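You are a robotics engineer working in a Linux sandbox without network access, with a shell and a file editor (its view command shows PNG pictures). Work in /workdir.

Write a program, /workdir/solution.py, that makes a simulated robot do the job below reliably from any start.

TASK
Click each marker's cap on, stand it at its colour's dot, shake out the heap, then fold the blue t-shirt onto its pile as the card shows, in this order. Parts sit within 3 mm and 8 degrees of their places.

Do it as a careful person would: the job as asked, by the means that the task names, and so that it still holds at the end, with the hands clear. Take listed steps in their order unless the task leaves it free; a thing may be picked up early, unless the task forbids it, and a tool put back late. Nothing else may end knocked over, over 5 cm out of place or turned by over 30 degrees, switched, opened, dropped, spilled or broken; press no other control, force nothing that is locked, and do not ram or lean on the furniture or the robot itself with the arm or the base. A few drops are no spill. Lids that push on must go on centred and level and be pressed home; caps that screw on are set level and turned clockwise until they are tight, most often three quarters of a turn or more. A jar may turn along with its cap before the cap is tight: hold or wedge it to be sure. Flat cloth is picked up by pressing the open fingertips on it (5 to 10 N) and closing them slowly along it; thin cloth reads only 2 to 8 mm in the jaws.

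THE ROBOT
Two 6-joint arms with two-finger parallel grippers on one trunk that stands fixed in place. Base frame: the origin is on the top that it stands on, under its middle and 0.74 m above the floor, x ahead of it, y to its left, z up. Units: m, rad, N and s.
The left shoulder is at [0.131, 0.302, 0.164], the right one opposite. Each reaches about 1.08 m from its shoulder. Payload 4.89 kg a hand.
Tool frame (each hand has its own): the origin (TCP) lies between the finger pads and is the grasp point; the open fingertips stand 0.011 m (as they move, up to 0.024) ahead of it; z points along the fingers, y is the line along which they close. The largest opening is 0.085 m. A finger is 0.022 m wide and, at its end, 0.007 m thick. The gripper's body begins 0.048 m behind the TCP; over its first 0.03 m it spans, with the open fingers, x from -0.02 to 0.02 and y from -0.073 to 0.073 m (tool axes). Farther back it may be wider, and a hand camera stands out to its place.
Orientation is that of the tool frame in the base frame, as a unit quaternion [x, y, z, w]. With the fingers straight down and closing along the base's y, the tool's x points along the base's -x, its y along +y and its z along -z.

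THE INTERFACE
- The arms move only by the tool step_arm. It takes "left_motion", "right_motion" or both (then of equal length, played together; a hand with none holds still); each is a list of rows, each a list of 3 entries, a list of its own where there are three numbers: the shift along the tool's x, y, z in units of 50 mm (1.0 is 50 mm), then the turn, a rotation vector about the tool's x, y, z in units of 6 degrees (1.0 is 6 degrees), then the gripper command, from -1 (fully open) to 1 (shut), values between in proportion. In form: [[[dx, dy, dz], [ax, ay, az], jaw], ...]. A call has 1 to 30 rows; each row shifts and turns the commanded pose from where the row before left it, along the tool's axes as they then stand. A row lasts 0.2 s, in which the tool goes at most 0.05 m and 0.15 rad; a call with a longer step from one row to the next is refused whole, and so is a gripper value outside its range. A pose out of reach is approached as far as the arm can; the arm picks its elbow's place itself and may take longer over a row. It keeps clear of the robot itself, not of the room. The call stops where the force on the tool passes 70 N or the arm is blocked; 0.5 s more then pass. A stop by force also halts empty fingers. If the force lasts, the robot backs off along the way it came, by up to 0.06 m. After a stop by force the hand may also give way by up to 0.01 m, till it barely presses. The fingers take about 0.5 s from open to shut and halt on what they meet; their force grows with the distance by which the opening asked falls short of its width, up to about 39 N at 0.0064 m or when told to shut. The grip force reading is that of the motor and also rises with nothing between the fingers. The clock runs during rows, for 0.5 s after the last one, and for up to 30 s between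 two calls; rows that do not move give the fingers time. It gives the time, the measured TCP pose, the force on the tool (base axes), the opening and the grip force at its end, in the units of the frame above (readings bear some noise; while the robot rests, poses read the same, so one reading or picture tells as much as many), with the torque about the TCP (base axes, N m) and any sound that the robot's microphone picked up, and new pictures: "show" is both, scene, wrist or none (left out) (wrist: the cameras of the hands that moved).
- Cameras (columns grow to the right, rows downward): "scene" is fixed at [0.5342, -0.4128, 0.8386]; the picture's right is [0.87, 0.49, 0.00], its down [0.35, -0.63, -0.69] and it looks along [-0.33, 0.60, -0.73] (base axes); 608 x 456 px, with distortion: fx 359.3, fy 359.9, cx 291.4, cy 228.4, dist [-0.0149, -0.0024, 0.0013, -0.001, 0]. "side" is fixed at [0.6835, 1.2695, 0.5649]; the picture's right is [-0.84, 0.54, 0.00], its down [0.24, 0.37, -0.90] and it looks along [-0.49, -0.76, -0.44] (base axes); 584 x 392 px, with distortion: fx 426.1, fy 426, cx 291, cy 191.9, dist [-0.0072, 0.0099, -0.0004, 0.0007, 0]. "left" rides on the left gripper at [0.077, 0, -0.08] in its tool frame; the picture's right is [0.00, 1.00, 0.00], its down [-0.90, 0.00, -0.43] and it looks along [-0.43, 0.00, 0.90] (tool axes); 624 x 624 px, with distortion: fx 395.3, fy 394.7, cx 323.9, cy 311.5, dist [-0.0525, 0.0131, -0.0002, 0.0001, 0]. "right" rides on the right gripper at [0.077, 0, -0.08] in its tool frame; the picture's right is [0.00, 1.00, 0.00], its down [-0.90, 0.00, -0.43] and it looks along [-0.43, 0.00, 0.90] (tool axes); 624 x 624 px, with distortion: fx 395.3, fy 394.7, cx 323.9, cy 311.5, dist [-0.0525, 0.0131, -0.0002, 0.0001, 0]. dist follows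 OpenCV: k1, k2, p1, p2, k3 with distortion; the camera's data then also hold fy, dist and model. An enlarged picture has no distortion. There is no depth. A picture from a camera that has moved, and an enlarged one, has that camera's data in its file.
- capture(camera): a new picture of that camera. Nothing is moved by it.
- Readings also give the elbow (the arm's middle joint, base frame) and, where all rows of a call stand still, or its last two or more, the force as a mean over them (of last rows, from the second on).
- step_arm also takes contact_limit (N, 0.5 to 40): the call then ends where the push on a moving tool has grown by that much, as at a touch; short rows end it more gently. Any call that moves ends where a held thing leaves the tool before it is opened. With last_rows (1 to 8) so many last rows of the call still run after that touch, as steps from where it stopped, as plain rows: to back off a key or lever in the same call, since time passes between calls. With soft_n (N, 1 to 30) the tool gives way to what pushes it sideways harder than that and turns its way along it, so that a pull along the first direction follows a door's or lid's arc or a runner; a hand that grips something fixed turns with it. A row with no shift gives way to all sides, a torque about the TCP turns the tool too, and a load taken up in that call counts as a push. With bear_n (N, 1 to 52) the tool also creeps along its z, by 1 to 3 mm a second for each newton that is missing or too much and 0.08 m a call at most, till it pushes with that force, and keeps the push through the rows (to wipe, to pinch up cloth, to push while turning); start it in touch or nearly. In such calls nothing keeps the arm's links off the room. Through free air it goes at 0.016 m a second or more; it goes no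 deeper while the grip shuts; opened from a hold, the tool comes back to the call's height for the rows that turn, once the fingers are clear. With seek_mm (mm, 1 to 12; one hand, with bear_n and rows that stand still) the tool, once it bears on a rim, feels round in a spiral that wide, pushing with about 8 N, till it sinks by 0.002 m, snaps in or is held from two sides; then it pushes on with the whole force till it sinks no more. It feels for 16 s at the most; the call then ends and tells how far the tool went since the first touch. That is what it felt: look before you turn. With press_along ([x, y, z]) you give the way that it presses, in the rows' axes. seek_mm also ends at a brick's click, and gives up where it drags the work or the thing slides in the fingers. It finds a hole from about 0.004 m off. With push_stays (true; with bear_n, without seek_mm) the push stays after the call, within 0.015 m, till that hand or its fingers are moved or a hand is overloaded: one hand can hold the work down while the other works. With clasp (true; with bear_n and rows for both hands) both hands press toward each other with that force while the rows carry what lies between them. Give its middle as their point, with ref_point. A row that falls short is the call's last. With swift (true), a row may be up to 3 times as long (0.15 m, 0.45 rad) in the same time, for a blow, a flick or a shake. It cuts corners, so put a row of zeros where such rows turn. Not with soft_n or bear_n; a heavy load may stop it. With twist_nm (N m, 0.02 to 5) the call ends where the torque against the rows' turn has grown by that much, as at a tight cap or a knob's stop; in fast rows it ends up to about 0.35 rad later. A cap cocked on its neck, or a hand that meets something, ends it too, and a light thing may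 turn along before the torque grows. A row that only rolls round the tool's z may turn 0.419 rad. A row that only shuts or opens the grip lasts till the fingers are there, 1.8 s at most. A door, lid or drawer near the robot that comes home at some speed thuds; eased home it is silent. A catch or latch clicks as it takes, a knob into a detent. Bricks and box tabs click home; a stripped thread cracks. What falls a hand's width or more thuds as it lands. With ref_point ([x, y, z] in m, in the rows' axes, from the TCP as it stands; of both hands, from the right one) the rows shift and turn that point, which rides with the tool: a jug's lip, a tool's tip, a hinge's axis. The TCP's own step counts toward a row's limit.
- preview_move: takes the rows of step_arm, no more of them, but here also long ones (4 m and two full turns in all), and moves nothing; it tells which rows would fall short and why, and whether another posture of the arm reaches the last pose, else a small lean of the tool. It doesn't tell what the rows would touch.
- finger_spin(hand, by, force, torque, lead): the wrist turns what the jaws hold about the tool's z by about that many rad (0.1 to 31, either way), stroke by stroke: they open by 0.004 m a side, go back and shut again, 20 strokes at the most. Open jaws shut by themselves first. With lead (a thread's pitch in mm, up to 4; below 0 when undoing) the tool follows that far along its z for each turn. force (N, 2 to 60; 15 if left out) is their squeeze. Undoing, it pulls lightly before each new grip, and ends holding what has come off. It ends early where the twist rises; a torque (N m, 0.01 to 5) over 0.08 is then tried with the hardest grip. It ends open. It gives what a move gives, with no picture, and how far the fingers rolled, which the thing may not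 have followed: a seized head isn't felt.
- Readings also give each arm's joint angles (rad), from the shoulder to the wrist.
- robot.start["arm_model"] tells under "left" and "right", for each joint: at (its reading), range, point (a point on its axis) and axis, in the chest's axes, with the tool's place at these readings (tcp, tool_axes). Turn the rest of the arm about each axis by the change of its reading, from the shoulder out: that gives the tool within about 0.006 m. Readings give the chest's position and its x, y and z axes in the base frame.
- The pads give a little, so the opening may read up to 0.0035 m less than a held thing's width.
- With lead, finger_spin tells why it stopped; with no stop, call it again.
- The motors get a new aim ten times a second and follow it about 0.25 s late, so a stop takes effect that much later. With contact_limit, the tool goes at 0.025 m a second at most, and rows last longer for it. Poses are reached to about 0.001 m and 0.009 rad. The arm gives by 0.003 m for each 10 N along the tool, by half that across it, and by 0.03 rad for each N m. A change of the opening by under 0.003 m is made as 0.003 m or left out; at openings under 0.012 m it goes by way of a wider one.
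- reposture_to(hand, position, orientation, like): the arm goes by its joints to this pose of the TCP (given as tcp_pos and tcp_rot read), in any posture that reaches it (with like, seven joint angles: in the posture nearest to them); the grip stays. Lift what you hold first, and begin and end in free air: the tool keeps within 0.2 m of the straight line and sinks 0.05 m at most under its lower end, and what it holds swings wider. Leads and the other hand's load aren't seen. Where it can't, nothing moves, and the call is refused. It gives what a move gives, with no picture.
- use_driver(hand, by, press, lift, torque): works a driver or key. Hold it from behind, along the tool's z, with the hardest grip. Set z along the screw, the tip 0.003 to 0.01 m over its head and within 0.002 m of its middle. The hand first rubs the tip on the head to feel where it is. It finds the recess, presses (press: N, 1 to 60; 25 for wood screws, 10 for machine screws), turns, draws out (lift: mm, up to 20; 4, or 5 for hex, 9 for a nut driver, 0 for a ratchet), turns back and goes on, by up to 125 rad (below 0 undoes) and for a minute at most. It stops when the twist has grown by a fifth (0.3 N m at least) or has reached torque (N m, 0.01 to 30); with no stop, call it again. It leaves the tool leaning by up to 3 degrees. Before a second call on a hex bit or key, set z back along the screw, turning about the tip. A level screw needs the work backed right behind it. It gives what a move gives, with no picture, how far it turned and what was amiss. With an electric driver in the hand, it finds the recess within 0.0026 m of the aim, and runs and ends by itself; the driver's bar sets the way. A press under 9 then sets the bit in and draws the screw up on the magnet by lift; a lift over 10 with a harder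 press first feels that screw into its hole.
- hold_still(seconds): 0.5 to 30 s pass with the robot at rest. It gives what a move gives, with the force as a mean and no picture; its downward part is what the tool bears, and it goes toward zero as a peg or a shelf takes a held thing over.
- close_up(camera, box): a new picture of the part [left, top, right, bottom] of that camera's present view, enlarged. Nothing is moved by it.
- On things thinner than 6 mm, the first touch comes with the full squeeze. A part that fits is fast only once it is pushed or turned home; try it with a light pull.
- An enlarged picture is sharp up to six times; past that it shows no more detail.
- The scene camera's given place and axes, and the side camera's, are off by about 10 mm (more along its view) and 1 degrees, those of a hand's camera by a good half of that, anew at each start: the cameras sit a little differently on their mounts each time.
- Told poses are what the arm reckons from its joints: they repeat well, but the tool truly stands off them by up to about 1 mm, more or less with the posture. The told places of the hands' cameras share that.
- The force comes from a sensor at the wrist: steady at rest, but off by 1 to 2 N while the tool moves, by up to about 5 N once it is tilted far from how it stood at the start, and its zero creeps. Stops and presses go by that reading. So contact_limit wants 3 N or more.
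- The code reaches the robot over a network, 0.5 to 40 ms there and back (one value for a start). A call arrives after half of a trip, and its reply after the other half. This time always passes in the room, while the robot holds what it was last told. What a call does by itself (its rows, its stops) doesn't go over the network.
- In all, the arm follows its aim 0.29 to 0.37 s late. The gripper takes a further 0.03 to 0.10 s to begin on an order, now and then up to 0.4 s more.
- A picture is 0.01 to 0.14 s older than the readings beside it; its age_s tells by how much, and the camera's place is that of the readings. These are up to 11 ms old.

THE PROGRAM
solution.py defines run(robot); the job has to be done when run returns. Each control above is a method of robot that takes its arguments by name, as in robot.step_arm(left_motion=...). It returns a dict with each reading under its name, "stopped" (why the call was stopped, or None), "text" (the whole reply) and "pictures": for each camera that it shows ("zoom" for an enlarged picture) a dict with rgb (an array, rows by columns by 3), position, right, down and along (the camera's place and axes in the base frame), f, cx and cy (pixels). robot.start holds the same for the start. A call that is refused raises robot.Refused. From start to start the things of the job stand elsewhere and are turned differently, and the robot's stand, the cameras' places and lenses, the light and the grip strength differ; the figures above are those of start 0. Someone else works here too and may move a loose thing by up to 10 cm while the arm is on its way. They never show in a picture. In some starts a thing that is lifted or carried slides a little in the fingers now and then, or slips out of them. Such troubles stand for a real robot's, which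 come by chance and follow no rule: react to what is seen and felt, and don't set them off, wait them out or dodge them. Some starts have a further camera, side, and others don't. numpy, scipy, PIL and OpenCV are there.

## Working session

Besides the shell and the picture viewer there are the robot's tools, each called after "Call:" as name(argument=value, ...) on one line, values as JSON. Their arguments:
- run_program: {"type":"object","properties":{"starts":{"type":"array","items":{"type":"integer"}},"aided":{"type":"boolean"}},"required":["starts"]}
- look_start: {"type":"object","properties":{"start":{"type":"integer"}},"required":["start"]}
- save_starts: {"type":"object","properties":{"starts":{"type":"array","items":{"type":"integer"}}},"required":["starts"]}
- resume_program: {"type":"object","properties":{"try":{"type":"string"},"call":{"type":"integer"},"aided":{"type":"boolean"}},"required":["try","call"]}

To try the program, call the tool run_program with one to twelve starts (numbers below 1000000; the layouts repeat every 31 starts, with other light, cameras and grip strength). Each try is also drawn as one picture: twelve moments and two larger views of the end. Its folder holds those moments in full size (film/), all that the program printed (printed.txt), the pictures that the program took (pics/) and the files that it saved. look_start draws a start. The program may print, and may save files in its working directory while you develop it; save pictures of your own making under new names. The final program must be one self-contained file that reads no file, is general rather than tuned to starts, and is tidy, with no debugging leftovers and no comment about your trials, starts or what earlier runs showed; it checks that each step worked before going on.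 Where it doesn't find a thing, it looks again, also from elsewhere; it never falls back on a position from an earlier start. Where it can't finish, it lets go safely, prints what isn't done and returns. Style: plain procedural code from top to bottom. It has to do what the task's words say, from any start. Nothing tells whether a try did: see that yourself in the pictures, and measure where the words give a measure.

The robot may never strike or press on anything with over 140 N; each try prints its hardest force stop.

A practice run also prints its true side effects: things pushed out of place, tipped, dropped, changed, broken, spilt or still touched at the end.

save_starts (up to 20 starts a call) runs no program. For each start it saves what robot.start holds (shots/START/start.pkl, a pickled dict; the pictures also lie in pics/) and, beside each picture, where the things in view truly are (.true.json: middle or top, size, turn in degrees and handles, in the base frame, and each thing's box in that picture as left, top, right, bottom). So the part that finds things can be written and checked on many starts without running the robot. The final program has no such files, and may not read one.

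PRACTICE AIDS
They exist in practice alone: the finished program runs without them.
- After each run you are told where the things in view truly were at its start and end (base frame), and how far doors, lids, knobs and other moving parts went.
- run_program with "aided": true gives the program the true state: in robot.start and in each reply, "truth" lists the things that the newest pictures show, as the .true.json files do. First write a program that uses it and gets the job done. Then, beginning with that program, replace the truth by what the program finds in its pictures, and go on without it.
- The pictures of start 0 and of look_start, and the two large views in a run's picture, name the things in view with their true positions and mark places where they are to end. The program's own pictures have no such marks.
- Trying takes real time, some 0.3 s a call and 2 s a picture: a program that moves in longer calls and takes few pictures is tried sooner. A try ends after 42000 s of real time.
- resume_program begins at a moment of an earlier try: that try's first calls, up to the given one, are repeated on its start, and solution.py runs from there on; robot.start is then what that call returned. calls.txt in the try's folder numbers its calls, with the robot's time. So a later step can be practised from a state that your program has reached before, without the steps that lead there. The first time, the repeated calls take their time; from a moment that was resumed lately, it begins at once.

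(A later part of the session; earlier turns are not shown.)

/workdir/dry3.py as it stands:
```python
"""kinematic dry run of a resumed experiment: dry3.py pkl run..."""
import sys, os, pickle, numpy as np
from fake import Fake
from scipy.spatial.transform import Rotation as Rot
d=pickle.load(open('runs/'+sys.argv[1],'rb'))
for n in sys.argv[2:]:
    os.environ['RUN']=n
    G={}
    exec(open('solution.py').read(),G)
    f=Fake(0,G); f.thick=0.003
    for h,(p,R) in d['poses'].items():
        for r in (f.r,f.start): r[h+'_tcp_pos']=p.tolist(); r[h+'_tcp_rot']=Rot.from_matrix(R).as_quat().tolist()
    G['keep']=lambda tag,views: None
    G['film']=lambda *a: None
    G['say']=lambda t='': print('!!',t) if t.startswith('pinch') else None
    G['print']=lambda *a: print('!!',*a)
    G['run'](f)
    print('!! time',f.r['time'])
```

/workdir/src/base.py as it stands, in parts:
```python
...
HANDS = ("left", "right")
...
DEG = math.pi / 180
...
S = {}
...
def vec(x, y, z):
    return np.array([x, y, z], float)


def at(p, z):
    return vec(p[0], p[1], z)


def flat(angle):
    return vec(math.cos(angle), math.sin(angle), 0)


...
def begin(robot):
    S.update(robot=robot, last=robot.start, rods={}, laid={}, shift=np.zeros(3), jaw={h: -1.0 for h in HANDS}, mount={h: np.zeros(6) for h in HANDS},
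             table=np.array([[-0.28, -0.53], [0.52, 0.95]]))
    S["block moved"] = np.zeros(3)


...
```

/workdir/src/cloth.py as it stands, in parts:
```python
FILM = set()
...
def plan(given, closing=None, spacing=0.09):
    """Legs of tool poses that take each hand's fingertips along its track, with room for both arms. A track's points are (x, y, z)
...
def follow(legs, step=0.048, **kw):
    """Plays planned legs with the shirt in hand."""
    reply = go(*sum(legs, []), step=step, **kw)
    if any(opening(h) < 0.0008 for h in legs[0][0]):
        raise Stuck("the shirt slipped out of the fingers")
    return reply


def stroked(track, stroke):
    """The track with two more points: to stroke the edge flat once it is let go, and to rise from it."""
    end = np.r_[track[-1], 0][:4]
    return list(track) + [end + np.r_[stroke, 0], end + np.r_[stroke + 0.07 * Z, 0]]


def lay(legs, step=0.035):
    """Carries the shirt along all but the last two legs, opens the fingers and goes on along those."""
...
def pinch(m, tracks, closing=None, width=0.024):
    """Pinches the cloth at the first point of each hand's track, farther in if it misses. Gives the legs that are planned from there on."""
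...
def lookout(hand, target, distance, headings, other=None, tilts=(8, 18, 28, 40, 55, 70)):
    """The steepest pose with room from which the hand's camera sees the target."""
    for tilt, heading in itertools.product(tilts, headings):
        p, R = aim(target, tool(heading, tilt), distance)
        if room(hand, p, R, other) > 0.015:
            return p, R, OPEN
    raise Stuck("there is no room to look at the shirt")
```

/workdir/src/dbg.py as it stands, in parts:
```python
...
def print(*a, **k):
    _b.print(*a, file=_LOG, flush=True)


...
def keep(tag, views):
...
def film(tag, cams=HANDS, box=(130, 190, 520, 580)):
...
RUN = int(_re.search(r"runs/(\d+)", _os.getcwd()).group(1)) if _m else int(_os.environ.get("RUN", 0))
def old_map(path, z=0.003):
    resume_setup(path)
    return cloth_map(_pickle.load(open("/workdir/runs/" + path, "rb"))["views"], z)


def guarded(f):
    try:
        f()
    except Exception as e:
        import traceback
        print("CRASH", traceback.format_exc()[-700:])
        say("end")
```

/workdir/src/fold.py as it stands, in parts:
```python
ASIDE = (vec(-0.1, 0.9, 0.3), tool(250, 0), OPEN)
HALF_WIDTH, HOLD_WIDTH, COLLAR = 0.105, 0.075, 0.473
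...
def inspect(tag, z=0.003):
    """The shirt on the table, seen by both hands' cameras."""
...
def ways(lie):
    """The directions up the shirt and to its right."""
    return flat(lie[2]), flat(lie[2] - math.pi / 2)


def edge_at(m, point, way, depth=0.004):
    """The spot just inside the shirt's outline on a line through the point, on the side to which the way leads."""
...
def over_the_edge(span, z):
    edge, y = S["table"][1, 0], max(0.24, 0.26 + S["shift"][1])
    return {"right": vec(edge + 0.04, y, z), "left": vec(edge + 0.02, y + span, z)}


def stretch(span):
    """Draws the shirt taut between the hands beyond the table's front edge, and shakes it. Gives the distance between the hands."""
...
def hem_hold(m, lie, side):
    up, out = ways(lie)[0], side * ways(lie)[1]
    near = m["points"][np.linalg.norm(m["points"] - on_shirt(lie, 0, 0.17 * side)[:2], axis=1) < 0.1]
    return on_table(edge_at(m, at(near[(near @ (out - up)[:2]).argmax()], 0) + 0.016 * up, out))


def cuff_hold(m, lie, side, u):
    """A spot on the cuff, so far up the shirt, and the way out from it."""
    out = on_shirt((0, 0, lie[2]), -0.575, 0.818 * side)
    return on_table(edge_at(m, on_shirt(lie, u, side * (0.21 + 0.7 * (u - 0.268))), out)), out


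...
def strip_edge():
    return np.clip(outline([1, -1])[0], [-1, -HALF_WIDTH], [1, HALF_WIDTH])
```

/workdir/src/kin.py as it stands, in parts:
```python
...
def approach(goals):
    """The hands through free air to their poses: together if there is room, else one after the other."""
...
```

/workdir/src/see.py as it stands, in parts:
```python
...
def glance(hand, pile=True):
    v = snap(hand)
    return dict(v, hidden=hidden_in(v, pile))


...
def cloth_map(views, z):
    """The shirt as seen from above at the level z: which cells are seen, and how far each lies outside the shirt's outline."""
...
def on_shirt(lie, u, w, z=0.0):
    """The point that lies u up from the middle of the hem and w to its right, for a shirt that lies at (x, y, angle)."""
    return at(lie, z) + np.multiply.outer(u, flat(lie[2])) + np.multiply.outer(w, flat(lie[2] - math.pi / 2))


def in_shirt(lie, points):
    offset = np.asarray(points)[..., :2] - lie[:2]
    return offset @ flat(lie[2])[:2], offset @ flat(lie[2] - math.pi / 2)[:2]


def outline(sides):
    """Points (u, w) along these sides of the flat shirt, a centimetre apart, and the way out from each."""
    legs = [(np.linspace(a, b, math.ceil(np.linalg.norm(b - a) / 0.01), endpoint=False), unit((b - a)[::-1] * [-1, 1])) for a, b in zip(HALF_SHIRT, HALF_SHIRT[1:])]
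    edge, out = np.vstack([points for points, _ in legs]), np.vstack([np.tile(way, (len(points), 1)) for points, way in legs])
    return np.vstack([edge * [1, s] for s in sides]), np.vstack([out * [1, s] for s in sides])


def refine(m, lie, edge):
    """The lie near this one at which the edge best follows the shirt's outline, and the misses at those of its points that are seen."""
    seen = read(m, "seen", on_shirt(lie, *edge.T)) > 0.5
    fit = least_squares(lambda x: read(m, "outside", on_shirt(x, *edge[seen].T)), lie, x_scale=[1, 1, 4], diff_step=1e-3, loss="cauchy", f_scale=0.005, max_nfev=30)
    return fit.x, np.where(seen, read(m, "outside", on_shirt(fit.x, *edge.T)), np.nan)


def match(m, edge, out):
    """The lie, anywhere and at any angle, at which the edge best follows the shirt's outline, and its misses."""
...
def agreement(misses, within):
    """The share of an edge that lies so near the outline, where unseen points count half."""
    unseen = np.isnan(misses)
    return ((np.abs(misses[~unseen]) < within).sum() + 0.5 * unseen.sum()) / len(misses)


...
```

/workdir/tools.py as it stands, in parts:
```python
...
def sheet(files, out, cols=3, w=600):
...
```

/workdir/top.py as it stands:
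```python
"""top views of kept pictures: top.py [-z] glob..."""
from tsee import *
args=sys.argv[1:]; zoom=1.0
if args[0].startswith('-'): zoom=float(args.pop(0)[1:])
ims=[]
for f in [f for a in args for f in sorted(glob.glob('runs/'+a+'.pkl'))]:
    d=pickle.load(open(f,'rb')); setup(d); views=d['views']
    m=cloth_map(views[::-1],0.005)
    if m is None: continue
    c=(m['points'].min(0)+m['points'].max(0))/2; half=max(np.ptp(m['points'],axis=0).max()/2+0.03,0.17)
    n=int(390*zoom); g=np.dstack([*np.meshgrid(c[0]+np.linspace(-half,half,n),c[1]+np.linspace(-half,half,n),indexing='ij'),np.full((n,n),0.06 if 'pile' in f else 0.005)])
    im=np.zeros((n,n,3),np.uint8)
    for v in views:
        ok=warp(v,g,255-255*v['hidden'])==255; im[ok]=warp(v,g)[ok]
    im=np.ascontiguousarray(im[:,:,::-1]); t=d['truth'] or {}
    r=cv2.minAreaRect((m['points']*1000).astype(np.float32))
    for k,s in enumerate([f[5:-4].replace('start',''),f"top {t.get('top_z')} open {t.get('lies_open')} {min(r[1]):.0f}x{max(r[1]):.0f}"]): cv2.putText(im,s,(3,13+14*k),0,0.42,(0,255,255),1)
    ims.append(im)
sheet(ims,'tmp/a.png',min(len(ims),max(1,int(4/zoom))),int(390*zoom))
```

View /workdir/tmp/a.png

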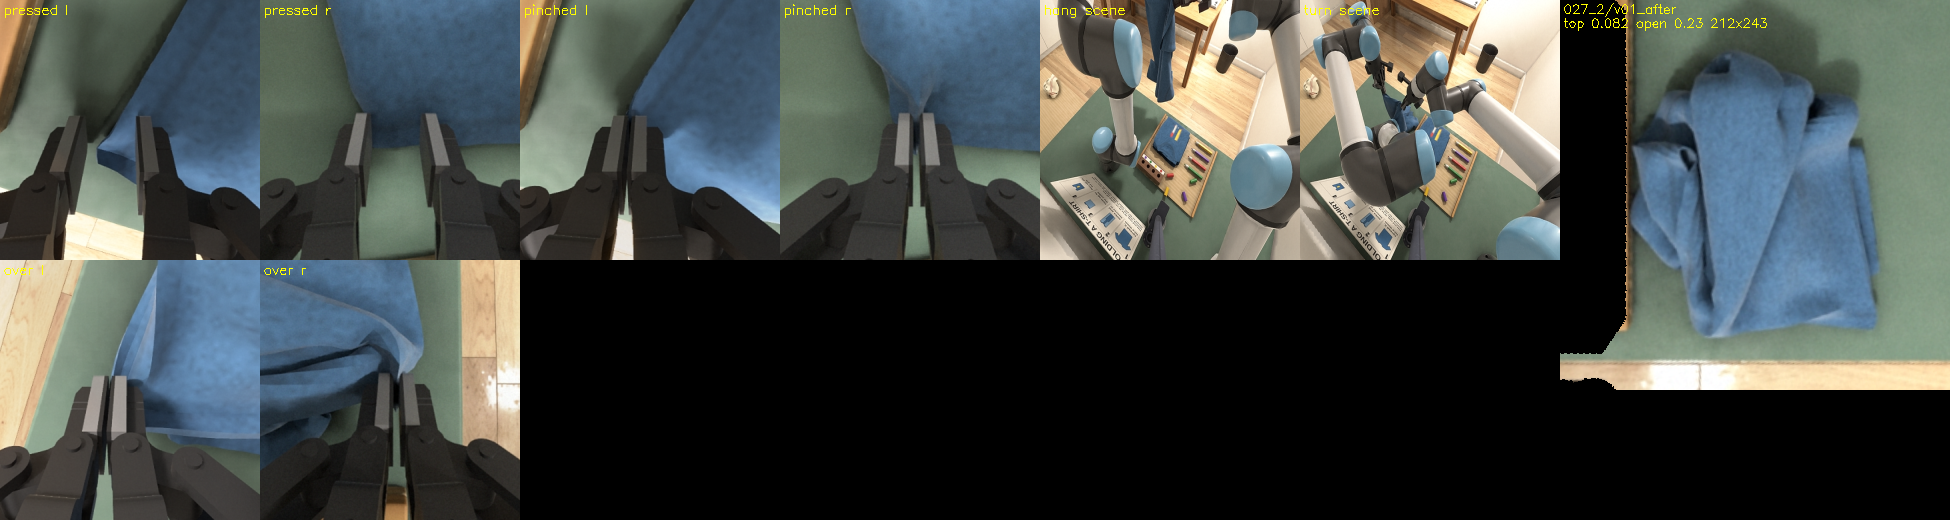

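```bash
cd /workdir; cat > src/e5.py <<'EOF'

VARS = {28: dict(kind="b2", src="022_start2/v05_flat.pkl")}


def collar_lie(m, lie):
    edge = outline([1, -1])[0]
    return refine(m, lie, edge[edge[:, 0] > 0.37])[0]


def half_edge():
    return np.clip(outline([1, -1])[0], [-1, -HALF_WIDTH], [1, 1])


def b2(m, lie, side):
    up, out = ways(lie)[0], side * ways(lie)[1]
    corner = hem_hold(m, lie, side)
    spots = {"right": edge_at(m, corner - 0.052 * out, -up, 0.012), "left": edge_at(m, on_shirt(collar_lie(m, lie), 0.46, HALF_WIDTH * side), up, 0.014)}
    pinch(m, {h: [spot, at(spot, 0.22), over_the_edge(0.39, 0.37)[h]] for h, spot in spots.items()}, {h: out for h in HANDS})
    span = stretch(0.43)
    goal = np.array([0.385, 0.315, 100 * DEG])
    up, out = ways(goal)
    ends = {"right": on_shirt(goal, 0.012, -HALF_WIDTH)}
    ends["left"] = ends["right"] + span * up
    high = over_the_edge(span, 0.25)
    lay(plan({h: stroked([high[h], at(end + 0.28 * out, 0.17), at(end + 0.08 * out, 0.06), at(end, 0.012)], -0.02 * out) for h, end in ends.items()}), 0.04)


def run(robot):
    global V
    begin(robot)
    V = VARS[RUN]
    def job():
        m = old_map(V["src"])
        FILM.update(V.get("film", ()))
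        if V["kind"] == "b2":
            lie, miss = match(m, *outline([1, -1]))
            b2(m, lie, 1)
        inspect("after", 0.005)
    guarded(job)
EOF
./mk.sh base.py kin.py cam.py dbg.py rods.py markers.py cloth.py see.py fold.py e5.py; python dry3.py 022_start2/v05_flat.pkl 28 2>&1 | cut -c1-250
```

```text
!! pinch right [0.447 0.39  0.001] [98. 15.] left [0.365 0.759 0.001] [98. -0.] cost 4
!! stopped: touch
!! span 0.4451355945606505
!! time 30.9
```

Call:
resume_program(try="022_start2", call=64, aided=true)

```text
start 2: the program ran to its end; ended at 178 s after 13 calls; force stops 0; side effects: none; picture: runs/028_start2/film.png
truly, at the start (base frame, m): red marker middle [0.39, -0.071, 0.017], turned 105.0 degrees; yellow marker middle [0.5, -0.071, 0.017], turned 105.0 degrees; green marker middle [0.335, -0.071, 0.017], turned 105.0 degrees; purple marker middle [0.445, -0.071, 0.017], turned 105.0 degrees; red marker cap middle [0.225, 0.04, 0.019], turned -49.0 degrees; yellow marker cap middle [0.143, 0.018, 0.019], turned 164.0 degrees; green marker cap middle [0.289, -0.096, 0.019], turned 138.0 degrees; purple marker cap middle [0.189, -0.084, 0.019], turned 59.0 degrees; blue t-shirt middle [0.11, 1.012, -0.005], its own corners (two of the hem, then the upper outer ends) [[0.102, 0.932, -0.038], [0.088, 1.009, -0.039], [0.21, 1.023, -0.039], [0.034, 0.956, -0.037]], the middle of its top edge [0.168, 1.102, -0.038], 17% lying open; folded blue t-shirt middle [0.4, 0.131, 0.04], turned 91.0 degrees; folded blue t-shirt middle [0.392, 0.126, 0.019], turned 89.0 degrees; class board middle [0.335, 0.048, 0.011], turned 90.0 degrees; marker block middle [0.177, 0.158, 0.029], turned 90.0 degrees
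truly, at the end (base frame, m): red marker middle [0.39, -0.071, 0.017], turned 105.0 degrees; yellow marker middle [0.5, -0.071, 0.017], turned 105.0 degrees; green marker middle [0.335, -0.071, 0.017], turned 105.0 degrees; purple marker middle [0.445, -0.071, 0.017], turned 105.0 degrees; red marker cap middle [0.225, 0.04, 0.019], turned -49.0 degrees; yellow marker cap middle [0.143, 0.018, 0.019], turned 164.0 degrees; green marker cap middle [0.289, -0.096, 0.019], turned 138.0 degrees; purple marker cap middle [0.189, -0.084, 0.019], turned 59.0 degrees; blue t-shirt middle [0.372, 0.597, 0.004], its own corners (two of the hem, then the upper outer ends) [[0.291, 0.303, 0.005], [0.582, 0.417, -0.005], [0.569, 0.779, 0.001], [0.356, 0.671, 0.009]], the middle of its top edge [0.279, 0.792, 0.002], 83% lying open; folded blue t-shirt middle [0.4, 0.131, 0.04], turned 91.0 degrees; folded blue t-shirt middle [0.392, 0.126, 0.019], turned 89.0 degrees; marker block middle [0.177, 0.158, 0.029], turned 90.0 degrees
```

```bash
cd /workdir; python top.py -1.3 '028*/v*after'; grep -v truth runs/028*/log.txt | cut -c1-200; tail -1 runs/028*/calls.txt
```

```text
[pressed] t=149.3 wall=14 | l [0.365, 0.76, 0.026] F[-1.1, -1.3, 11.9] w0.0244 | r [0.446, 0.395, 0.028] F[-2.3, -1.6, 6.6] w0.0237
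[pinch right [0.447 0.39  0.002] [98. 15.] left [0.366 0.76  0.003] [98.  1.] cost 4] t=151.3 wall=41 | l [0.366, 0.76, 0.026] F[-0.9, 0.9, 13.0] w0.0030 | r [0.446, 0.395, 0.028] F[-0.9, -0.2, 9.2] w
stopped: stopped in row 18 (left hand): the force on the tool changed by as much as was asked; the commanded pose now lies on the row's line, as far along as the tool got
span 0.4531125244636304
[after] t=178.4 wall=212 | l [-0.1, 0.899, 0.3] F[-0.1, 0.6, 0.1] w0.0851 | r [0.381, 0.315, 0.374] F[-1.6, -0.2, 0.0] w0.0847
77 178.4 s capture
```

View /workdir/tmp/a.png

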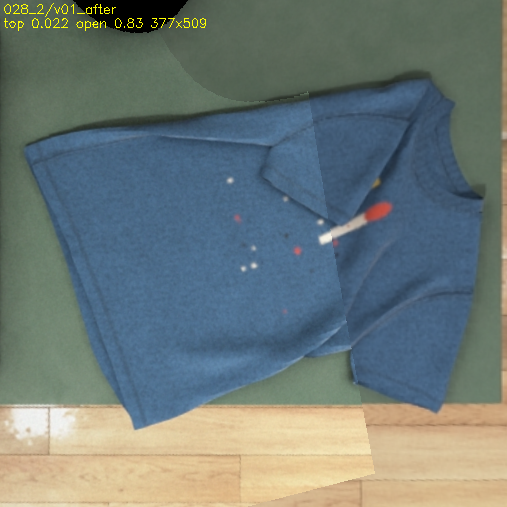

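```bash
cd /workdir; cat > src/e5.py <<'EOF'

S28 = "028_start2/v01_after.pkl"
VARS = {29: dict(src=S28, cuff=0.345, turn=70, arc=[(0.4, 0.35), (1.5, 0.4)], stroke=0.03),
        30: dict(src=S28, cuff=0.345, turn=0, arc=[(1.0, 0.92)], stroke=0.03),
        31: dict(src=S28, cuff=0.325, turn=70, arc=[(1.0, 0.92)], stroke=0.03)}


def fold_side(m, lie, sleeve, side):
    out = side * ways(lie)[1]
    cuff, off_cuff = cuff_hold(m, sleeve, side, V["cuff"])
    tracks = {}
    for hand, spot, turn, stroke in [("right", vec(0.56, 0.412, 0), 0, -out), ("left", cuff, V["turn"] * side, off_cuff - 2 * (off_cuff @ out) * out if V["turn"] else -out)]:
        flap = side * in_shirt(lie, spot)[1] - HALF_WIDTH - 0.008
        arc = [np.r_[spot - across * flap * out + (0.007 * across + up * flap) * Z, turn * across / 2] for across, up in V["arc"] + [(2, 0)]]
        tracks[hand] = [spot] + stroked(arc, V["stroke"] * stroke)
    lay(pinch(m, tracks, {"right": out, "left": off_cuff if V["turn"] else out}), 0.025)


def run(robot):
    global V
    begin(robot)
    V = VARS[RUN]
    def job():
        m = old_map(V["src"])
        FILM.update(V.get("film", ()))
        edge = outline([1])[0]
        sleeve, miss = refine(m, np.array([0.40, 0.34, 105 * DEG]), edge[(edge[:, 1] > 0.2) | (edge[:, 0] > 0.4)])
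        print(V, sleeve, agreement(miss, 0.005))
        fold_side(m, np.array([0.389, 0.326, 99 * DEG]), sleeve, 1)
        inspect("after", 0.005)
    guarded(job)
EOF
./mk.sh base.py kin.py cam.py dbg.py rods.py markers.py cloth.py see.py fold.py e5.py; python dry3.py 028_start2/v01_after.pkl 29 30 31 2>&1 | cut -c1-250
```

```text
!! {'src': '028_start2/v01_after.pkl', 'cuff': 0.345, 'turn': 70, 'arc': [(0.4, 0.35), (1.5, 0.4)], 'stroke': 0.03} [0.433 0.349 1.901] 0.8260869565217391
!! pinch right [0.56  0.412 0.001] [99. 30.] left [0.558 0.762 0.001] [74. -0.] cost 4
!! time 19.3
!! {'src': '028_start2/v01_after.pkl', 'cuff': 0.345, 'turn': 0, 'arc': [(1.0, 0.92)], 'stroke': 0.03} [0.433 0.349 1.901] 0.8260869565217391
!! pinch right [0.56  0.412 0.001] [99. 30.] left [0.558 0.762 0.001] [99. -0.] cost 4
!! time 21.1
!! {'src': '028_start2/v01_after.pkl', 'cuff': 0.325, 'turn': 70, 'arc': [(1.0, 0.92)], 'stroke': 0.03} [0.433 0.349 1.901] 0.8260869565217391
!! pinch right [0.56  0.412 0.001] [99. 30.] left [0.558 0.739 0.001] [74.  0.] cost 4
!! time 19.9
```

Call:
resume_program(try="028_start2", call=77, aided=true)

```text
start 2: the program ran to its end; ended at 201 s after 9 calls; force stops 0; side effects: none; picture: runs/029_start2/film.png
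truly, at the start (base frame, m): red marker middle [0.39, -0.071, 0.017], turned 105.0 degrees; yellow marker middle [0.5, -0.071, 0.017], turned 105.0 degrees; green marker middle [0.335, -0.071, 0.017], turned 105.0 degrees; purple marker middle [0.445, -0.071, 0.017], turned 105.0 degrees; red marker cap middle [0.225, 0.04, 0.019], turned -49.0 degrees; yellow marker cap middle [0.143, 0.018, 0.019], turned 164.0 degrees; green marker cap middle [0.289, -0.096, 0.019], turned 138.0 degrees; purple marker cap middle [0.189, -0.084, 0.019], turned 59.0 degrees; blue t-shirt middle [0.11, 1.012, -0.005], its own corners (two of the hem, then the upper outer ends) [[0.102, 0.932, -0.038], [0.088, 1.009, -0.039], [0.21, 1.023, -0.039], [0.034, 0.956, -0.037]], the middle of its top edge [0.168, 1.102, -0.038], 17% lying open; folded blue t-shirt middle [0.4, 0.131, 0.04], turned 91.0 degrees; folded blue t-shirt middle [0.392, 0.126, 0.019], turned 89.0 degrees; class board middle [0.335, 0.048, 0.011], turned 90.0 degrees; marker block middle [0.177, 0.158, 0.029], turned 90.0 degrees
truly, at the end (base frame, m): red marker middle [0.39, -0.071, 0.017], turned 105.0 degrees; yellow marker middle [0.5, -0.071, 0.017], turned 105.0 degrees; green marker middle [0.335, -0.071, 0.017], turned 105.0 degrees; purple marker middle [0.445, -0.071, 0.017], turned 105.0 degrees; red marker cap middle [0.225, 0.04, 0.019], turned -49.0 degrees; yellow marker cap middle [0.143, 0.018, 0.019], turned 164.0 degrees; green marker cap middle [0.289, -0.096, 0.019], turned 138.0 degrees; purple marker cap middle [0.189, -0.084, 0.019], turned 59.0 degrees; blue t-shirt middle [0.35, 0.591, 0.007], its own corners (two of the hem, then the upper outer ends) [[0.292, 0.304, 0.005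], [0.447, 0.401, 0.016], [0.338, 0.736, 0.022], [0.359, 0.668, 0.013]], the middle of its top edge [0.286, 0.793, 0.002], 61% lying open; folded blue t-shirt middle [0.4, 0.131, 0.04], turned 91.0 degrees; folded blue t-shirt middle [0.392, 0.126, 0.019], turned 89.0 degrees; marker block middle [0.177, 0.158, 0.029], turned 90.0 degrees
```

Call:
resume_program(try="028_start2", call=77, aided=true)

```text
start 2: the program ran to its end; ended at 203 s after 9 calls; force stops 0; side effects: none; picture: runs/030_start2/film.png
truly, at the start (base frame, m): red marker middle [0.39, -0.071, 0.017], turned 105.0 degrees; yellow marker middle [0.5, -0.071, 0.017], turned 105.0 degrees; green marker middle [0.335, -0.071, 0.017], turned 105.0 degrees; purple marker middle [0.445, -0.071, 0.017], turned 105.0 degrees; red marker cap middle [0.225, 0.04, 0.019], turned -49.0 degrees; yellow marker cap middle [0.143, 0.018, 0.019], turned 164.0 degrees; green marker cap middle [0.289, -0.096, 0.019], turned 138.0 degrees; purple marker cap middle [0.189, -0.084, 0.019], turned 59.0 degrees; blue t-shirt middle [0.11, 1.012, -0.005], its own corners (two of the hem, then the upper outer ends) [[0.102, 0.932, -0.038], [0.088, 1.009, -0.039], [0.21, 1.023, -0.039], [0.034, 0.956, -0.037]], the middle of its top edge [0.168, 1.102, -0.038], 17% lying open; folded blue t-shirt middle [0.4, 0.131, 0.04], turned 91.0 degrees; folded blue t-shirt middle [0.392, 0.126, 0.019], turned 89.0 degrees; class board middle [0.335, 0.048, 0.011], turned 90.0 degrees; marker block middle [0.177, 0.158, 0.029], turned 90.0 degrees
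truly, at the end (base frame, m): red marker middle [0.39, -0.071, 0.017], turned 105.0 degrees; yellow marker middle [0.5, -0.071, 0.017], turned 105.0 degrees; green marker middle [0.335, -0.071, 0.017], turned 105.0 degrees; purple marker middle [0.445, -0.071, 0.017], turned 105.0 degrees; red marker cap middle [0.225, 0.04, 0.019], turned -49.0 degrees; yellow marker cap middle [0.143, 0.018, 0.019], turned 164.0 degrees; green marker cap middle [0.289, -0.096, 0.019], turned 138.0 degrees; purple marker cap middle [0.189, -0.084, 0.019], turned 59.0 degrees; blue t-shirt middle [0.351, 0.591, 0.007], its own corners (two of the hem, then the upper outer ends) [[0.297, 0.304, 0.005], [0.44, 0.391, 0.011], [0.327, 0.714, 0.023], [0.363, 0.669, 0.009]], the middle of its top edge [0.288, 0.793, 0.002], 60% lying open; folded blue t-shirt middle [0.4, 0.131, 0.04], turned 91.0 degrees; folded blue t-shirt middle [0.392, 0.126, 0.019], turned 89.0 degrees; marker block middle [0.177, 0.158, 0.029], turned 90.0 degrees
```

Call:
resume_program(try="028_start2", call=77, aided=true)

```text
start 2: the program ran to its end; ended at 201 s after 9 calls; force stops 0; side effects: none; picture: runs/031_start2/film.png
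truly, at the start (base frame, m): red marker middle [0.39, -0.071, 0.017], turned 105.0 degrees; yellow marker middle [0.5, -0.071, 0.017], turned 105.0 degrees; green marker middle [0.335, -0.071, 0.017], turned 105.0 degrees; purple marker middle [0.445, -0.071, 0.017], turned 105.0 degrees; red marker cap middle [0.225, 0.04, 0.019], turned -49.0 degrees; yellow marker cap middle [0.143, 0.018, 0.019], turned 164.0 degrees; green marker cap middle [0.289, -0.096, 0.019], turned 138.0 degrees; purple marker cap middle [0.189, -0.084, 0.019], turned 59.0 degrees; blue t-shirt middle [0.11, 1.012, -0.005], its own corners (two of the hem, then the upper outer ends) [[0.102, 0.932, -0.038], [0.088, 1.009, -0.039], [0.21, 1.023, -0.039], [0.034, 0.956, -0.037]], the middle of its top edge [0.168, 1.102, -0.038], 17% lying open; folded blue t-shirt middle [0.4, 0.131, 0.04], turned 91.0 degrees; folded blue t-shirt middle [0.392, 0.126, 0.019], turned 89.0 degrees; class board middle [0.335, 0.048, 0.011], turned 90.0 degrees; marker block middle [0.177, 0.158, 0.029], turned 90.0 degrees
truly, at the end (base frame, m): red marker middle [0.39, -0.071, 0.017], turned 105.0 degrees; yellow marker middle [0.5, -0.071, 0.017], turned 105.0 degrees; green marker middle [0.335, -0.071, 0.017], turned 105.0 degrees; purple marker middle [0.445, -0.071, 0.017], turned 105.0 degrees; red marker cap middle [0.225, 0.04, 0.019], turned -49.0 degrees; yellow marker cap middle [0.143, 0.018, 0.019], turned 164.0 degrees; green marker cap middle [0.289, -0.096, 0.019], turned 138.0 degrees; purple marker cap middle [0.189, -0.084, 0.019], turned 59.0 degrees; blue t-shirt middle [0.35, 0.59, 0.007], its own corners (two of the hem, then the upper outer ends) [[0.299, 0.303, 0.005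], [0.451, 0.393, 0.01], [0.305, 0.736, 0.018], [0.347, 0.665, 0.017]], the middle of its top edge [0.287, 0.792, 0.002], 60% lying open; folded blue t-shirt middle [0.4, 0.131, 0.04], turned 91.0 degrees; folded blue t-shirt middle [0.392, 0.126, 0.019], turned 89.0 degrees; marker block middle [0.177, 0.158, 0.029], turned 90.0 degrees
```

```bash
cd /workdir; python top.py -1.3 '029*/v*after' '03[01]*/v*after'; grep -h -e CRASH -e Stuck runs/029*/log.txt runs/03[01]*/log.txt | cut -c1-200; tail -qn1 runs/029*/calls.txt runs/03[01]*/calls.txt
```

```text
86 200.8 s capture
86 202.7 s capture
86 201.2 s capture
```

View /workdir/tmp/a.png

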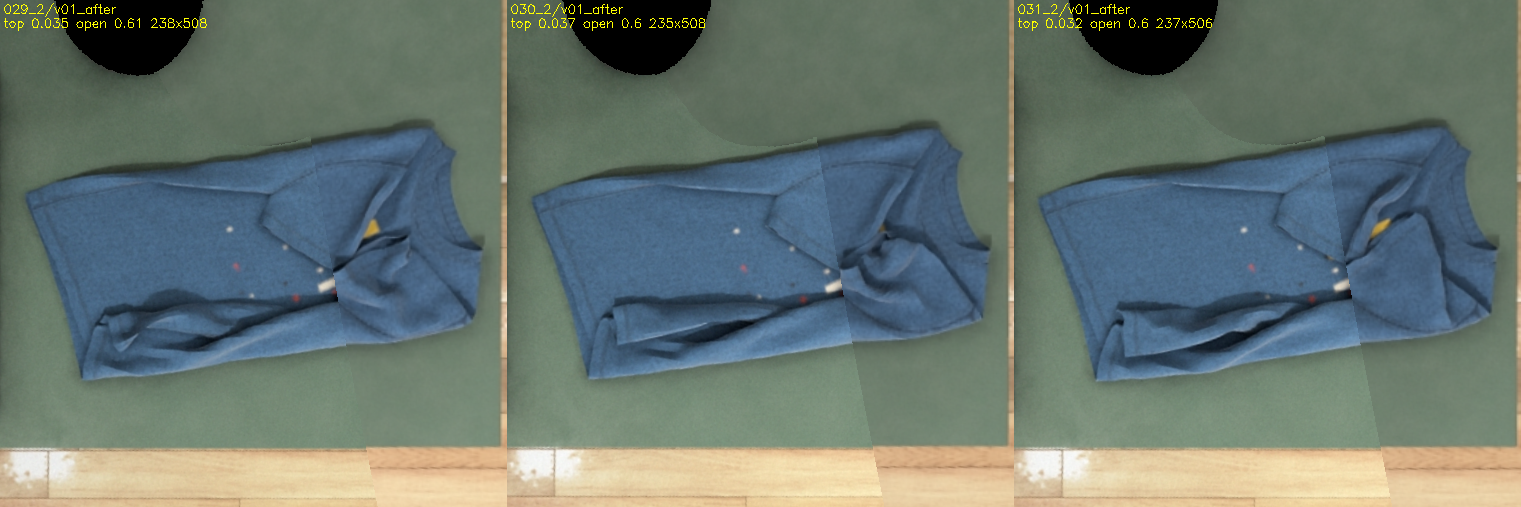

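```bash
cd /workdir; sed -n '/^def end_holds/,/^V = /p' runs/020_start33/solution.py
```

```text
def end_holds(m, lie, u, way, depth):
    """Where each hand takes an end of the folded shirt."""
    return {h: edge_at(m, on_shirt(lie, u, side * HOLD_WIDTH), way, depth) for h, side in zip(HANDS, (-1, 1))}


def fold_hem(m, lie):
    """Lifts the hem, draws the collar within both arms' reach and lays the hem on it. Gives the shirt's new lie."""
    up = ways(lie)[0]
    drag = (on_shirt(lie, COLLAR, HOLD_WIDTH)[1] - V["y"]) / up[1]
    spots = end_holds(m, lie, 0, -up, 0.004)
    steps = [(0.02, 0.1), (COLLAR - 0.32 - drag, 0.24), (0.33 - drag, 0.19), (0.42 - drag, 0.08), (COLLAR - drag, 0.016)]
    legs = pinch(m, {h: [spot] + [spot + u * up + z * Z for u, z in steps] for h, spot in spots.items()}, closing=2 * up)
    follow(legs[:3], step=0.035)
    views = [glance(h) for h in HANDS]
    keep("dragged", views)
    guess_ = np.r_[on_shirt(lie, -drag, 0)[:2], lie[2]]
    moved, misses = refine(cloth_map(views, 0.005), guess_, strip_edge()[strip_edge()[:, 0] > 0.37])
    print("dragged", guess_, moved, agreement(misses, 0.006))
    across = {h: in_shirt(lie, spot)[1] for h, spot in spots.items()}
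    follow(plan({h: [on_shirt(moved, u, w, z) for u, z in [(0.42, 0.08), (COLLAR - V["short"], 0.016)]] for h, w in across.items()}), step=0.03)
    film("over", FILM)
    let_go(0.04 * up)
    return moved


def onto_pile(m, lie):
    """Takes the folded shirt by its shoulders and hem together, turns it face up and draws it onto the pile."""
    up = ways(lie)[0]
    centre, back = vec(0.35, 0.081, 0.05) + S["shift"], X
    tracks = {}
    for (hand, spot), side in zip(end_holds(m, lie, COLLAR, up, V["deep"]).items(), (-1, 1)):
        middle = centre + side * HOLD_WIDTH * np.cross(back, Z)
        tracks[hand] = [spot + V["press"] * Z, at(spot - 0.04 * up, 0.13), at(spot - 0.15 * up, 0.33)]
        tracks[hand] += [middle + along * back + z * Z for along, z in [(0.17, 0.27), (0.15, 0.19), (0.0, 0.1), (-0.07, 0.05), (-0.11, 0.018)]]
    legs = pinch(m, tracks, [0] * 3 + [-lie[2] / DEG] * 5, 3 * up, V["width"])
    follow(legs[:2], step=0.035)
    film("hang", [("side", (100, 0, 490, 390))] * ("side" in S["robot"].start["pictures"] or START == 33) + [("scene", (200, 60, 560, 420))])
    follow(legs[2:4], step=0.035)
    film("turned", [("side", (100, 0, 490, 390))] * ("side" in S["robot"].start["pictures"] or START == 33) + [("scene", (200, 60, 560, 420))])
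    follow(legs[4:], step=0.025)
    film("over", FILM)
    let_go(-0.04 * back)


V = dict(cuff=0.315, arc=0.5, y=0.44, short=0.003, deep=0.004, press=0.0, width=0.03)
```

```bash
cd /workdir; cat > src/e6.py <<'EOF'

VARS = {32: dict(kind="hem", src="031_start2/v01_after.pkl", film=HANDS, y=0.47, short=0.02)}


def end_holds(m, lie, sign, depth=0.004, inset=0.013):
    """Spots near the two corners of an end of the strip: the inner one, then the outer one."""
    up, out = ways(lie)
    us, ws = in_shirt(lie, m["points"])
    spots = []
    for side in (-1, 1):
        k = (sign * us + side * ws).argmax()
        spots.append(edge_at(m, on_shirt(lie, us[k], ws[k] - side * inset), sign * up, depth))
    return spots


def fold_hem(m, lie):
    up = ways(lie)[0]
    drag = (on_shirt(lie, COLLAR, 0)[1] - V["y"]) / up[1]
    spots = dict(zip(("right", "left"), end_holds(m, lie, -1)))
    across = {h: in_shirt(lie, spot)[1] for h, spot in spots.items()}
    print(spots, across, drag)
    steps = [(0.02, 0.1), (COLLAR - 0.36 - drag, 0.22), (0.3 - drag, 0.19), (0.40 - drag, 0.09), (COLLAR - drag - 0.02, 0.03)]
    legs = pinch(m, {h: [spot] + [on_shirt(lie, u, across[h], z) for u, z in steps] for h, spot in spots.items()}, {h: up for h in HANDS})
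    follow(legs[:3], step=0.035)
    views = [glance(h) for h in HANDS]
    keep("dragged", views)
    guess_ = np.r_[on_shirt(lie, -drag, 0)[:2], lie[2]]
    moved, misses = refine(cloth_map(views, 0.005), guess_, strip_edge()[strip_edge()[:, 0] > 0.37])
    print("dragged", guess_, moved, agreement(misses, 0.006))
    lay(plan({h: stroked([on_shirt(moved, u, w, z) for u, z in [(0.40, 0.09), (COLLAR - V["short"], 0.022)]], 0.025 * up) for h, w in across.items()}), step=0.03)
    return moved


def run(robot):
    global V
    begin(robot)
    V = VARS[RUN]
    def job():
        m = old_map(V["src"], 0.005)
        FILM.update(V.get("film", ()))
        lie, miss = refine(m, np.array([0.389, 0.326, 99 * DEG]), strip_edge())
        print(V, lie, agreement(miss, 0.008))
        fold_hem(m, lie)
        inspect("after", 0.01)
    guarded(job)
EOF
./mk.sh base.py kin.py cam.py dbg.py rods.py markers.py cloth.py see.py fold.py e6.py; python dry3.py 031_start2/v01_after.pkl 32 2>&1 | cut -c1-250
```

```text
!! {'kind': 'hem', 'src': '031_start2/v01_after.pkl', 'film': ('left', 'right'), 'y': 0.47, 'short': 0.02} [0.386 0.336 1.715] 0.5
!! {'right': array([0.294, 0.304, 0.   ]), 'left': array([0.473, 0.361, 0.   ])} {'right': np.float64(-0.09492469249646353), 'left': np.float64(0.09015785118348144)} 0.3374912544901204
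!! pinch right [0.294 0.304 0.001] [128.  15.] left [0.473 0.361 0.001] [188.  15.] cost 12
!! CRASH Traceback (most recent call last):
  File "<string>", line 571, in guarded
  File "<string>", line 1407, in job
  File "<string>", line 1392, in fold_hem
  File "<string>", line 1176, in refine
  File "<string>", line 1154, in read
TypeError: 'NoneType' object is not subscriptable

!! time 15.0
```

Call:
resume_program(try="031_start2", call=86, aided=true)

```text
start 2: the program ran to its end; ended at 237 s after 24 calls; force stops 0; side effects: none; picture: runs/032_start2/film.png
truly, at the start (base frame, m): red marker middle [0.39, -0.071, 0.017], turned 105.0 degrees; yellow marker middle [0.5, -0.071, 0.017], turned 105.0 degrees; green marker middle [0.335, -0.071, 0.017], turned 105.0 degrees; purple marker middle [0.445, -0.071, 0.017], turned 105.0 degrees; red marker cap middle [0.225, 0.04, 0.019], turned -49.0 degrees; yellow marker cap middle [0.143, 0.018, 0.019], turned 164.0 degrees; green marker cap middle [0.289, -0.096, 0.019], turned 138.0 degrees; purple marker cap middle [0.189, -0.084, 0.019], turned 59.0 degrees; blue t-shirt middle [0.11, 1.012, -0.005], its own corners (two of the hem, then the upper outer ends) [[0.102, 0.932, -0.038], [0.088, 1.009, -0.039], [0.21, 1.023, -0.039], [0.034, 0.956, -0.037]], the middle of its top edge [0.168, 1.102, -0.038], 17% lying open; folded blue t-shirt middle [0.4, 0.131, 0.04], turned 91.0 degrees; folded blue t-shirt middle [0.392, 0.126, 0.019], turned 89.0 degrees; class board middle [0.335, 0.048, 0.011], turned 90.0 degrees; marker block middle [0.177, 0.158, 0.029], turned 90.0 degrees
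truly, at the end (base frame, m): red marker middle [0.39, -0.071, 0.017], turned 104.0 degrees; yellow marker middle [0.5, -0.071, 0.017], turned 104.0 degrees; green marker middle [0.335, -0.071, 0.017], turned 104.0 degrees; purple marker middle [0.445, -0.071, 0.017], turned 104.0 degrees; red marker cap middle [0.227, 0.041, 0.019], turned 41.0 degrees; yellow marker cap middle [0.143, 0.021, 0.018], turned 102.0 degrees; green marker cap middle [0.29, -0.094, 0.019], turned 50.0 degrees; purple marker cap middle [0.188, -0.082, 0.019], turned 138.0 degrees; blue t-shirt middle [0.422, 0.378, 0.012], its own corners (two of the hem, then the upper outer ends) [[0.327, 0.5, 0.012], [0.452, 0.444, 0.021], [0.395, 0.44, 0.009], [0.435, 0.368, 0.014]], the middle of its top edge [0.381, 0.497, 0.002], 31% lying open; folded blue t-shirt middle [0.4, 0.131, 0.04], turned 91.0 degrees; folded blue t-shirt middle [0.392, 0.126, 0.019], turned 89.0 degrees; marker block middle [0.177, 0.158, 0.029], turned 90.0 degrees
```

```bash
cd /workdir; cat > both.py <<'EOF'
"""both.py run [zoom]: the run's sheet beside its top views"""
import cv2,glob,numpy as np,sys,os
r=sys.argv[1]
os.system(f"python top.py -{sys.argv[2] if len(sys.argv)>2 else 1.0} '{r}*/v*'")
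a=cv2.imread('tmp/a.png'); f=glob.glob(f'runs/{r}*/sheet.png')
if f:
    b=cv2.imread(f[0]); w=max(a.shape[1],b.shape[1]); pad=lambda x: np.pad(x,((0,0),(0,w-x.shape[1]),(0,0)))
    cv2.imwrite('tmp/a.png',np.vstack([pad(b),pad(a)]))
os.system(f"grep -h -v -e '^   truth' -e pressed runs/{r}*/log.txt | cut -c1-210; grep -h '^   truth' runs/{r}*/log.txt | tail -1; tail -qn1 runs/{r}*/calls.txt")
EOF
python both.py 032
```

```text
{'kind': 'hem', 'src': '031_start2/v01_after.pkl', 'film': ('left', 'right'), 'y': 0.47, 'short': 0.02} [0.386 0.336 1.715] 0.5
{'right': array([0.294, 0.304, 0.   ]), 'left': array([0.473, 0.361, 0.   ])} {'right': np.float64(-0.09492469249646353), 'left': np.float64(0.09015785118348144)} 0.3374912544901204
[pinch right [0.295 0.304 0.002] [128.  15.] left [0.474 0.362 0.003] [189.  15.] cost 12] t=215.9 wall=199 | l [0.469, 0.361, 0.028] F[0.1, 3.2, 13.7] w0.0000 | r [0.292, 0.308, 0.028] F[0.5, 1.0, 9.2] w0.0019
[pinch left [0.471 0.366 0.003] [188.  15.] cost 12] t=219.1 wall=250 | l [0.466, 0.365, 0.028] F[-2.0, 5.6, 23.2] w0.0059 | r [0.292, 0.308, 0.028] F[0.4, 0.7, 9.1] w0.0019
[dragged] t=224.4 wall=359 | l [0.475, 0.31, 0.208] F[0.2, -0.1, -0.3] w0.0015 | r [0.294, 0.289, 0.211] F[-0.9, -1.1, -0.3] w0.0015
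dragged [0.434 0.002 1.715] [0.457 0.031 1.659] 0.55
[after] t=237.1 wall=478 | l [-0.099, 0.901, 0.3] F[-0.1, 0.1, 0.4] w0.0851 | r [0.38, 0.313, 0.376] F[-0.9, 0.0, -0.4] w0.0851
   truth after {'corners': [[0.535, 0.286, 0.017], [0.509, 0.509, 0.008], [0.292, 0.474, 0.003], [0.309, 0.269, 0.011]], 'top_z': 0.045, 'own_corners': [[0.327, 0.5, 0.012], [0.452, 0.444, 0.021], [0.395, 0.44, 0.009], [0.435, 0.368, 0.014]], 'lies_open': 0.31, 'neck': [0.381, 0.497, 0.002]}
110 237.2 s capture
```

View /workdir/tmp/a.png

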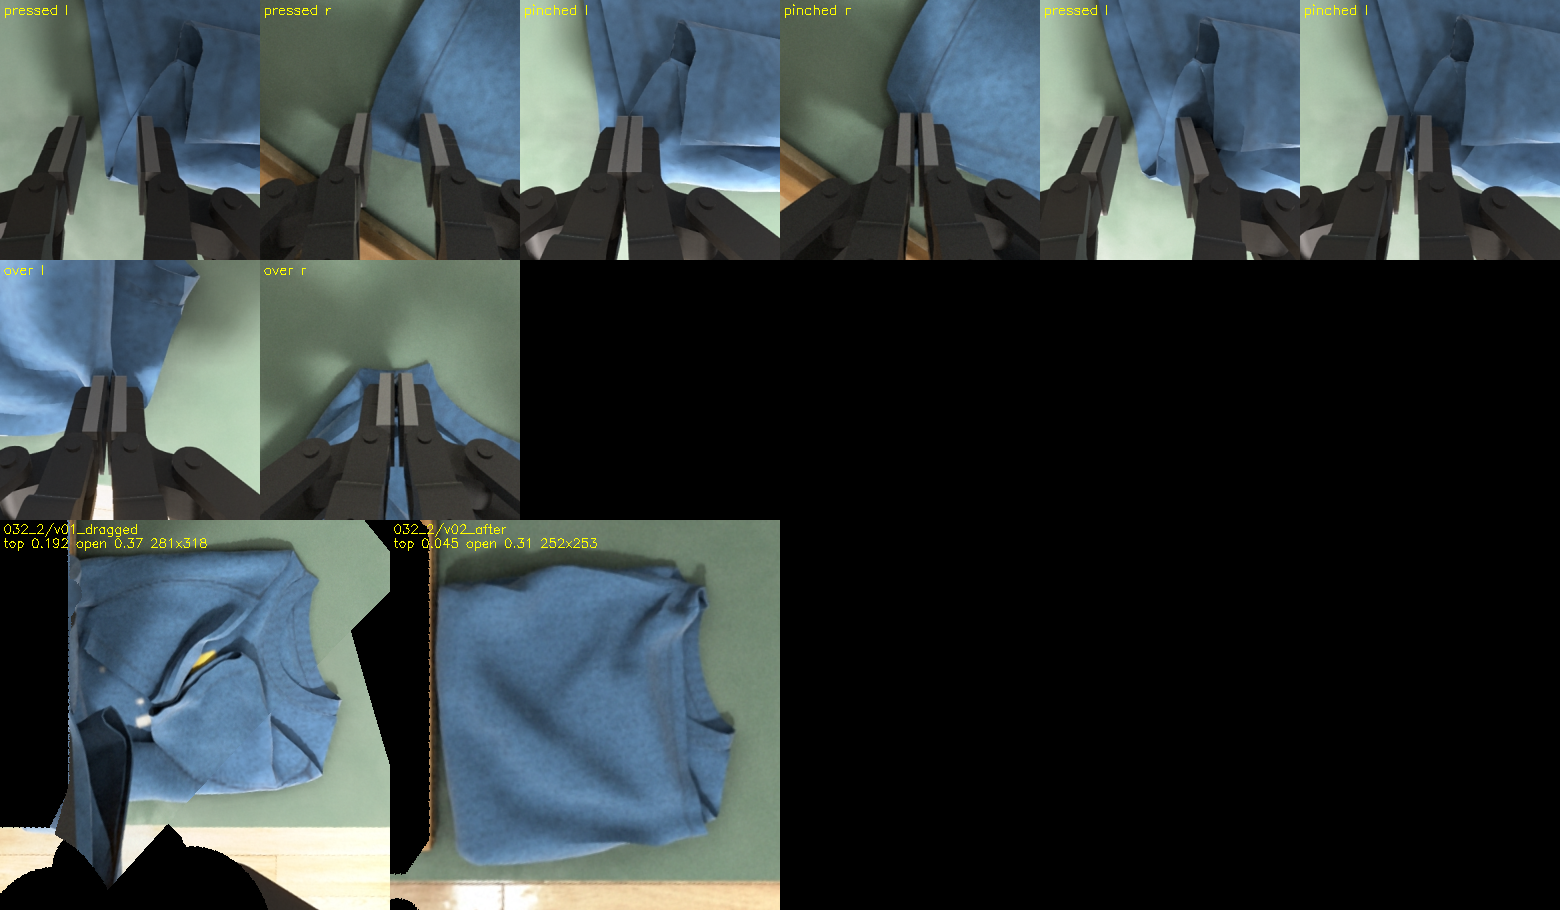

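```bash
cd /workdir; cat > src/e7.py <<'EOF'

VARS = {33: dict(kind="side", src="032_start2/v02_after.pkl", film=HANDS), 34: dict(kind="open", src="032_start2/v02_after.pkl", film=HANDS)}
SCENE = [("scene", (230, 60, 530, 360))]


def look_at_pile():
    centre = vec(0.35, 0.081, 0.06) + S["shift"]
    approach({"left": ASIDE, "right": lookout("right", centre, 0.36, (120, 140, 100, 160), ASIDE)})
    views = [glance("right", False)]
    approach({"right": lookout("right", centre, 0.36, (100, 120, 80), ASIDE, (65, 55))})
    views.append(glance("right", False))
    keep("pile", views[:1])
    if _LOG:
        cv2.imwrite("oblique.png", views[1]["rgb"][:, :, ::-1])


def by_side(m, lie):
    up, out = ways(lie)
    us = in_shirt(lie, m["points"])[0]
    centre, tracks = vec(0.35, 0.081, 0.05) + S["shift"], {}
    spots = {h: edge_at(m, on_shirt(lie, u, -HALF_WIDTH), -out, 0.006) for h, u in (("left", us.max() - 0.05), ("right", us.min() + 0.02))}
    span, mid = np.linalg.norm(spots["left"] - spots["right"]), (spots["left"] + spots["right"]) / 2
    turn = 180 - lie[2] / DEG
    for (h, spot), s, x in zip(spots.items(), (1, -1), (-0.122 + 0.05, -0.122 + 0.05 + span)):
        tracks[h] = [spot + 0.003 * Z, at(spot + 0.09 * out, 0.12), at(spot + 0.16 * out, 0.3)]
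        tracks[h] += [np.r_[vec(0.42, 0.25, 0.32) + s * span / 2 * flat(lie[2] + turn * DEG / 2), turn / 2]]
        tracks[h] += stroked([np.r_[centre + vec(x, y, z), turn] for y, z in [(-0.12, 0.26), (-0.12, 0.205), (-0.01, 0.105), (0.092, 0.022)]], 0.02 * Y)
    legs = pinch(m, tracks, {h: out for h in HANDS}, 0.03)
    follow(legs[:4], 0.035)
    film("hang", SCENE)
    lay(legs[4:], 0.025)


def by_end(m, lie):
    up, out = ways(lie)
    us = in_shirt(lie, m["points"])[0]
    centre, tracks = vec(0.35, 0.081, 0.05) + S["shift"], {}
    spots = {h: edge_at(m, on_shirt(lie, us.max() - 0.05, s * HALF_WIDTH), s * out, 0.006) for h, s in (("left", -1), ("right", 1))}
    span = np.linalg.norm(spots["left"] - spots["right"]) - 0.012
    turn = -lie[2] / DEG
    for (h, spot), s in zip(spots.items(), (1, -1)):
        tracks[h] = [spot + 0.003 * Z, at(spot - 0.09 * up, 0.12), at(spot - 0.16 * up, 0.3)]
        tracks[h] += [np.r_[vec(0.46, 0.25, 0.32) + s * span / 2 * flat(lie[2] + math.pi / 2 + turn * DEG / 2), turn / 2]]
        tracks[h] += stroked([np.r_[centre + vec(x, s * span / 2, z), turn] for x, z in [(0.135, 0.26), (0.135, 0.2), (0.03, 0.105), (-0.075, 0.022)]], -0.03 * X)
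    legs = pinch(m, tracks, {h: out for h in HANDS}, 0.03)
    follow(legs[:4], 0.035)
    film("hang", SCENE)
    lay(legs[4:], 0.025)


def run(robot):
    global V
    begin(robot)
    V = VARS[RUN]
    def job():
        m = old_map(V["src"], 0.01)
        FILM.update(V.get("film", ()))
        lie = np.array([0.457, 0.031, 1.659])
        (by_side if V["kind"] == "side" else by_end)(m, lie)
        look_at_pile()
    guarded(job)
EOF
./mk.sh base.py kin.py cam.py dbg.py rods.py markers.py cloth.py see.py fold.py e7.py; python dry3.py 032_start2/v02_after.pkl 33 34 2>&1 | cut -c1-250
```

```text
!! pinch left [0.298 0.458 0.004] [ 95. -15.] right [0.316 0.278 0.004] [275. -15.] cost 7
!! time 41.3
!! pinch left [0.298 0.458 0.004] [275.  15.] right [0.519 0.477 0.004] [255. -30.] cost 7
!! time 33.1
```

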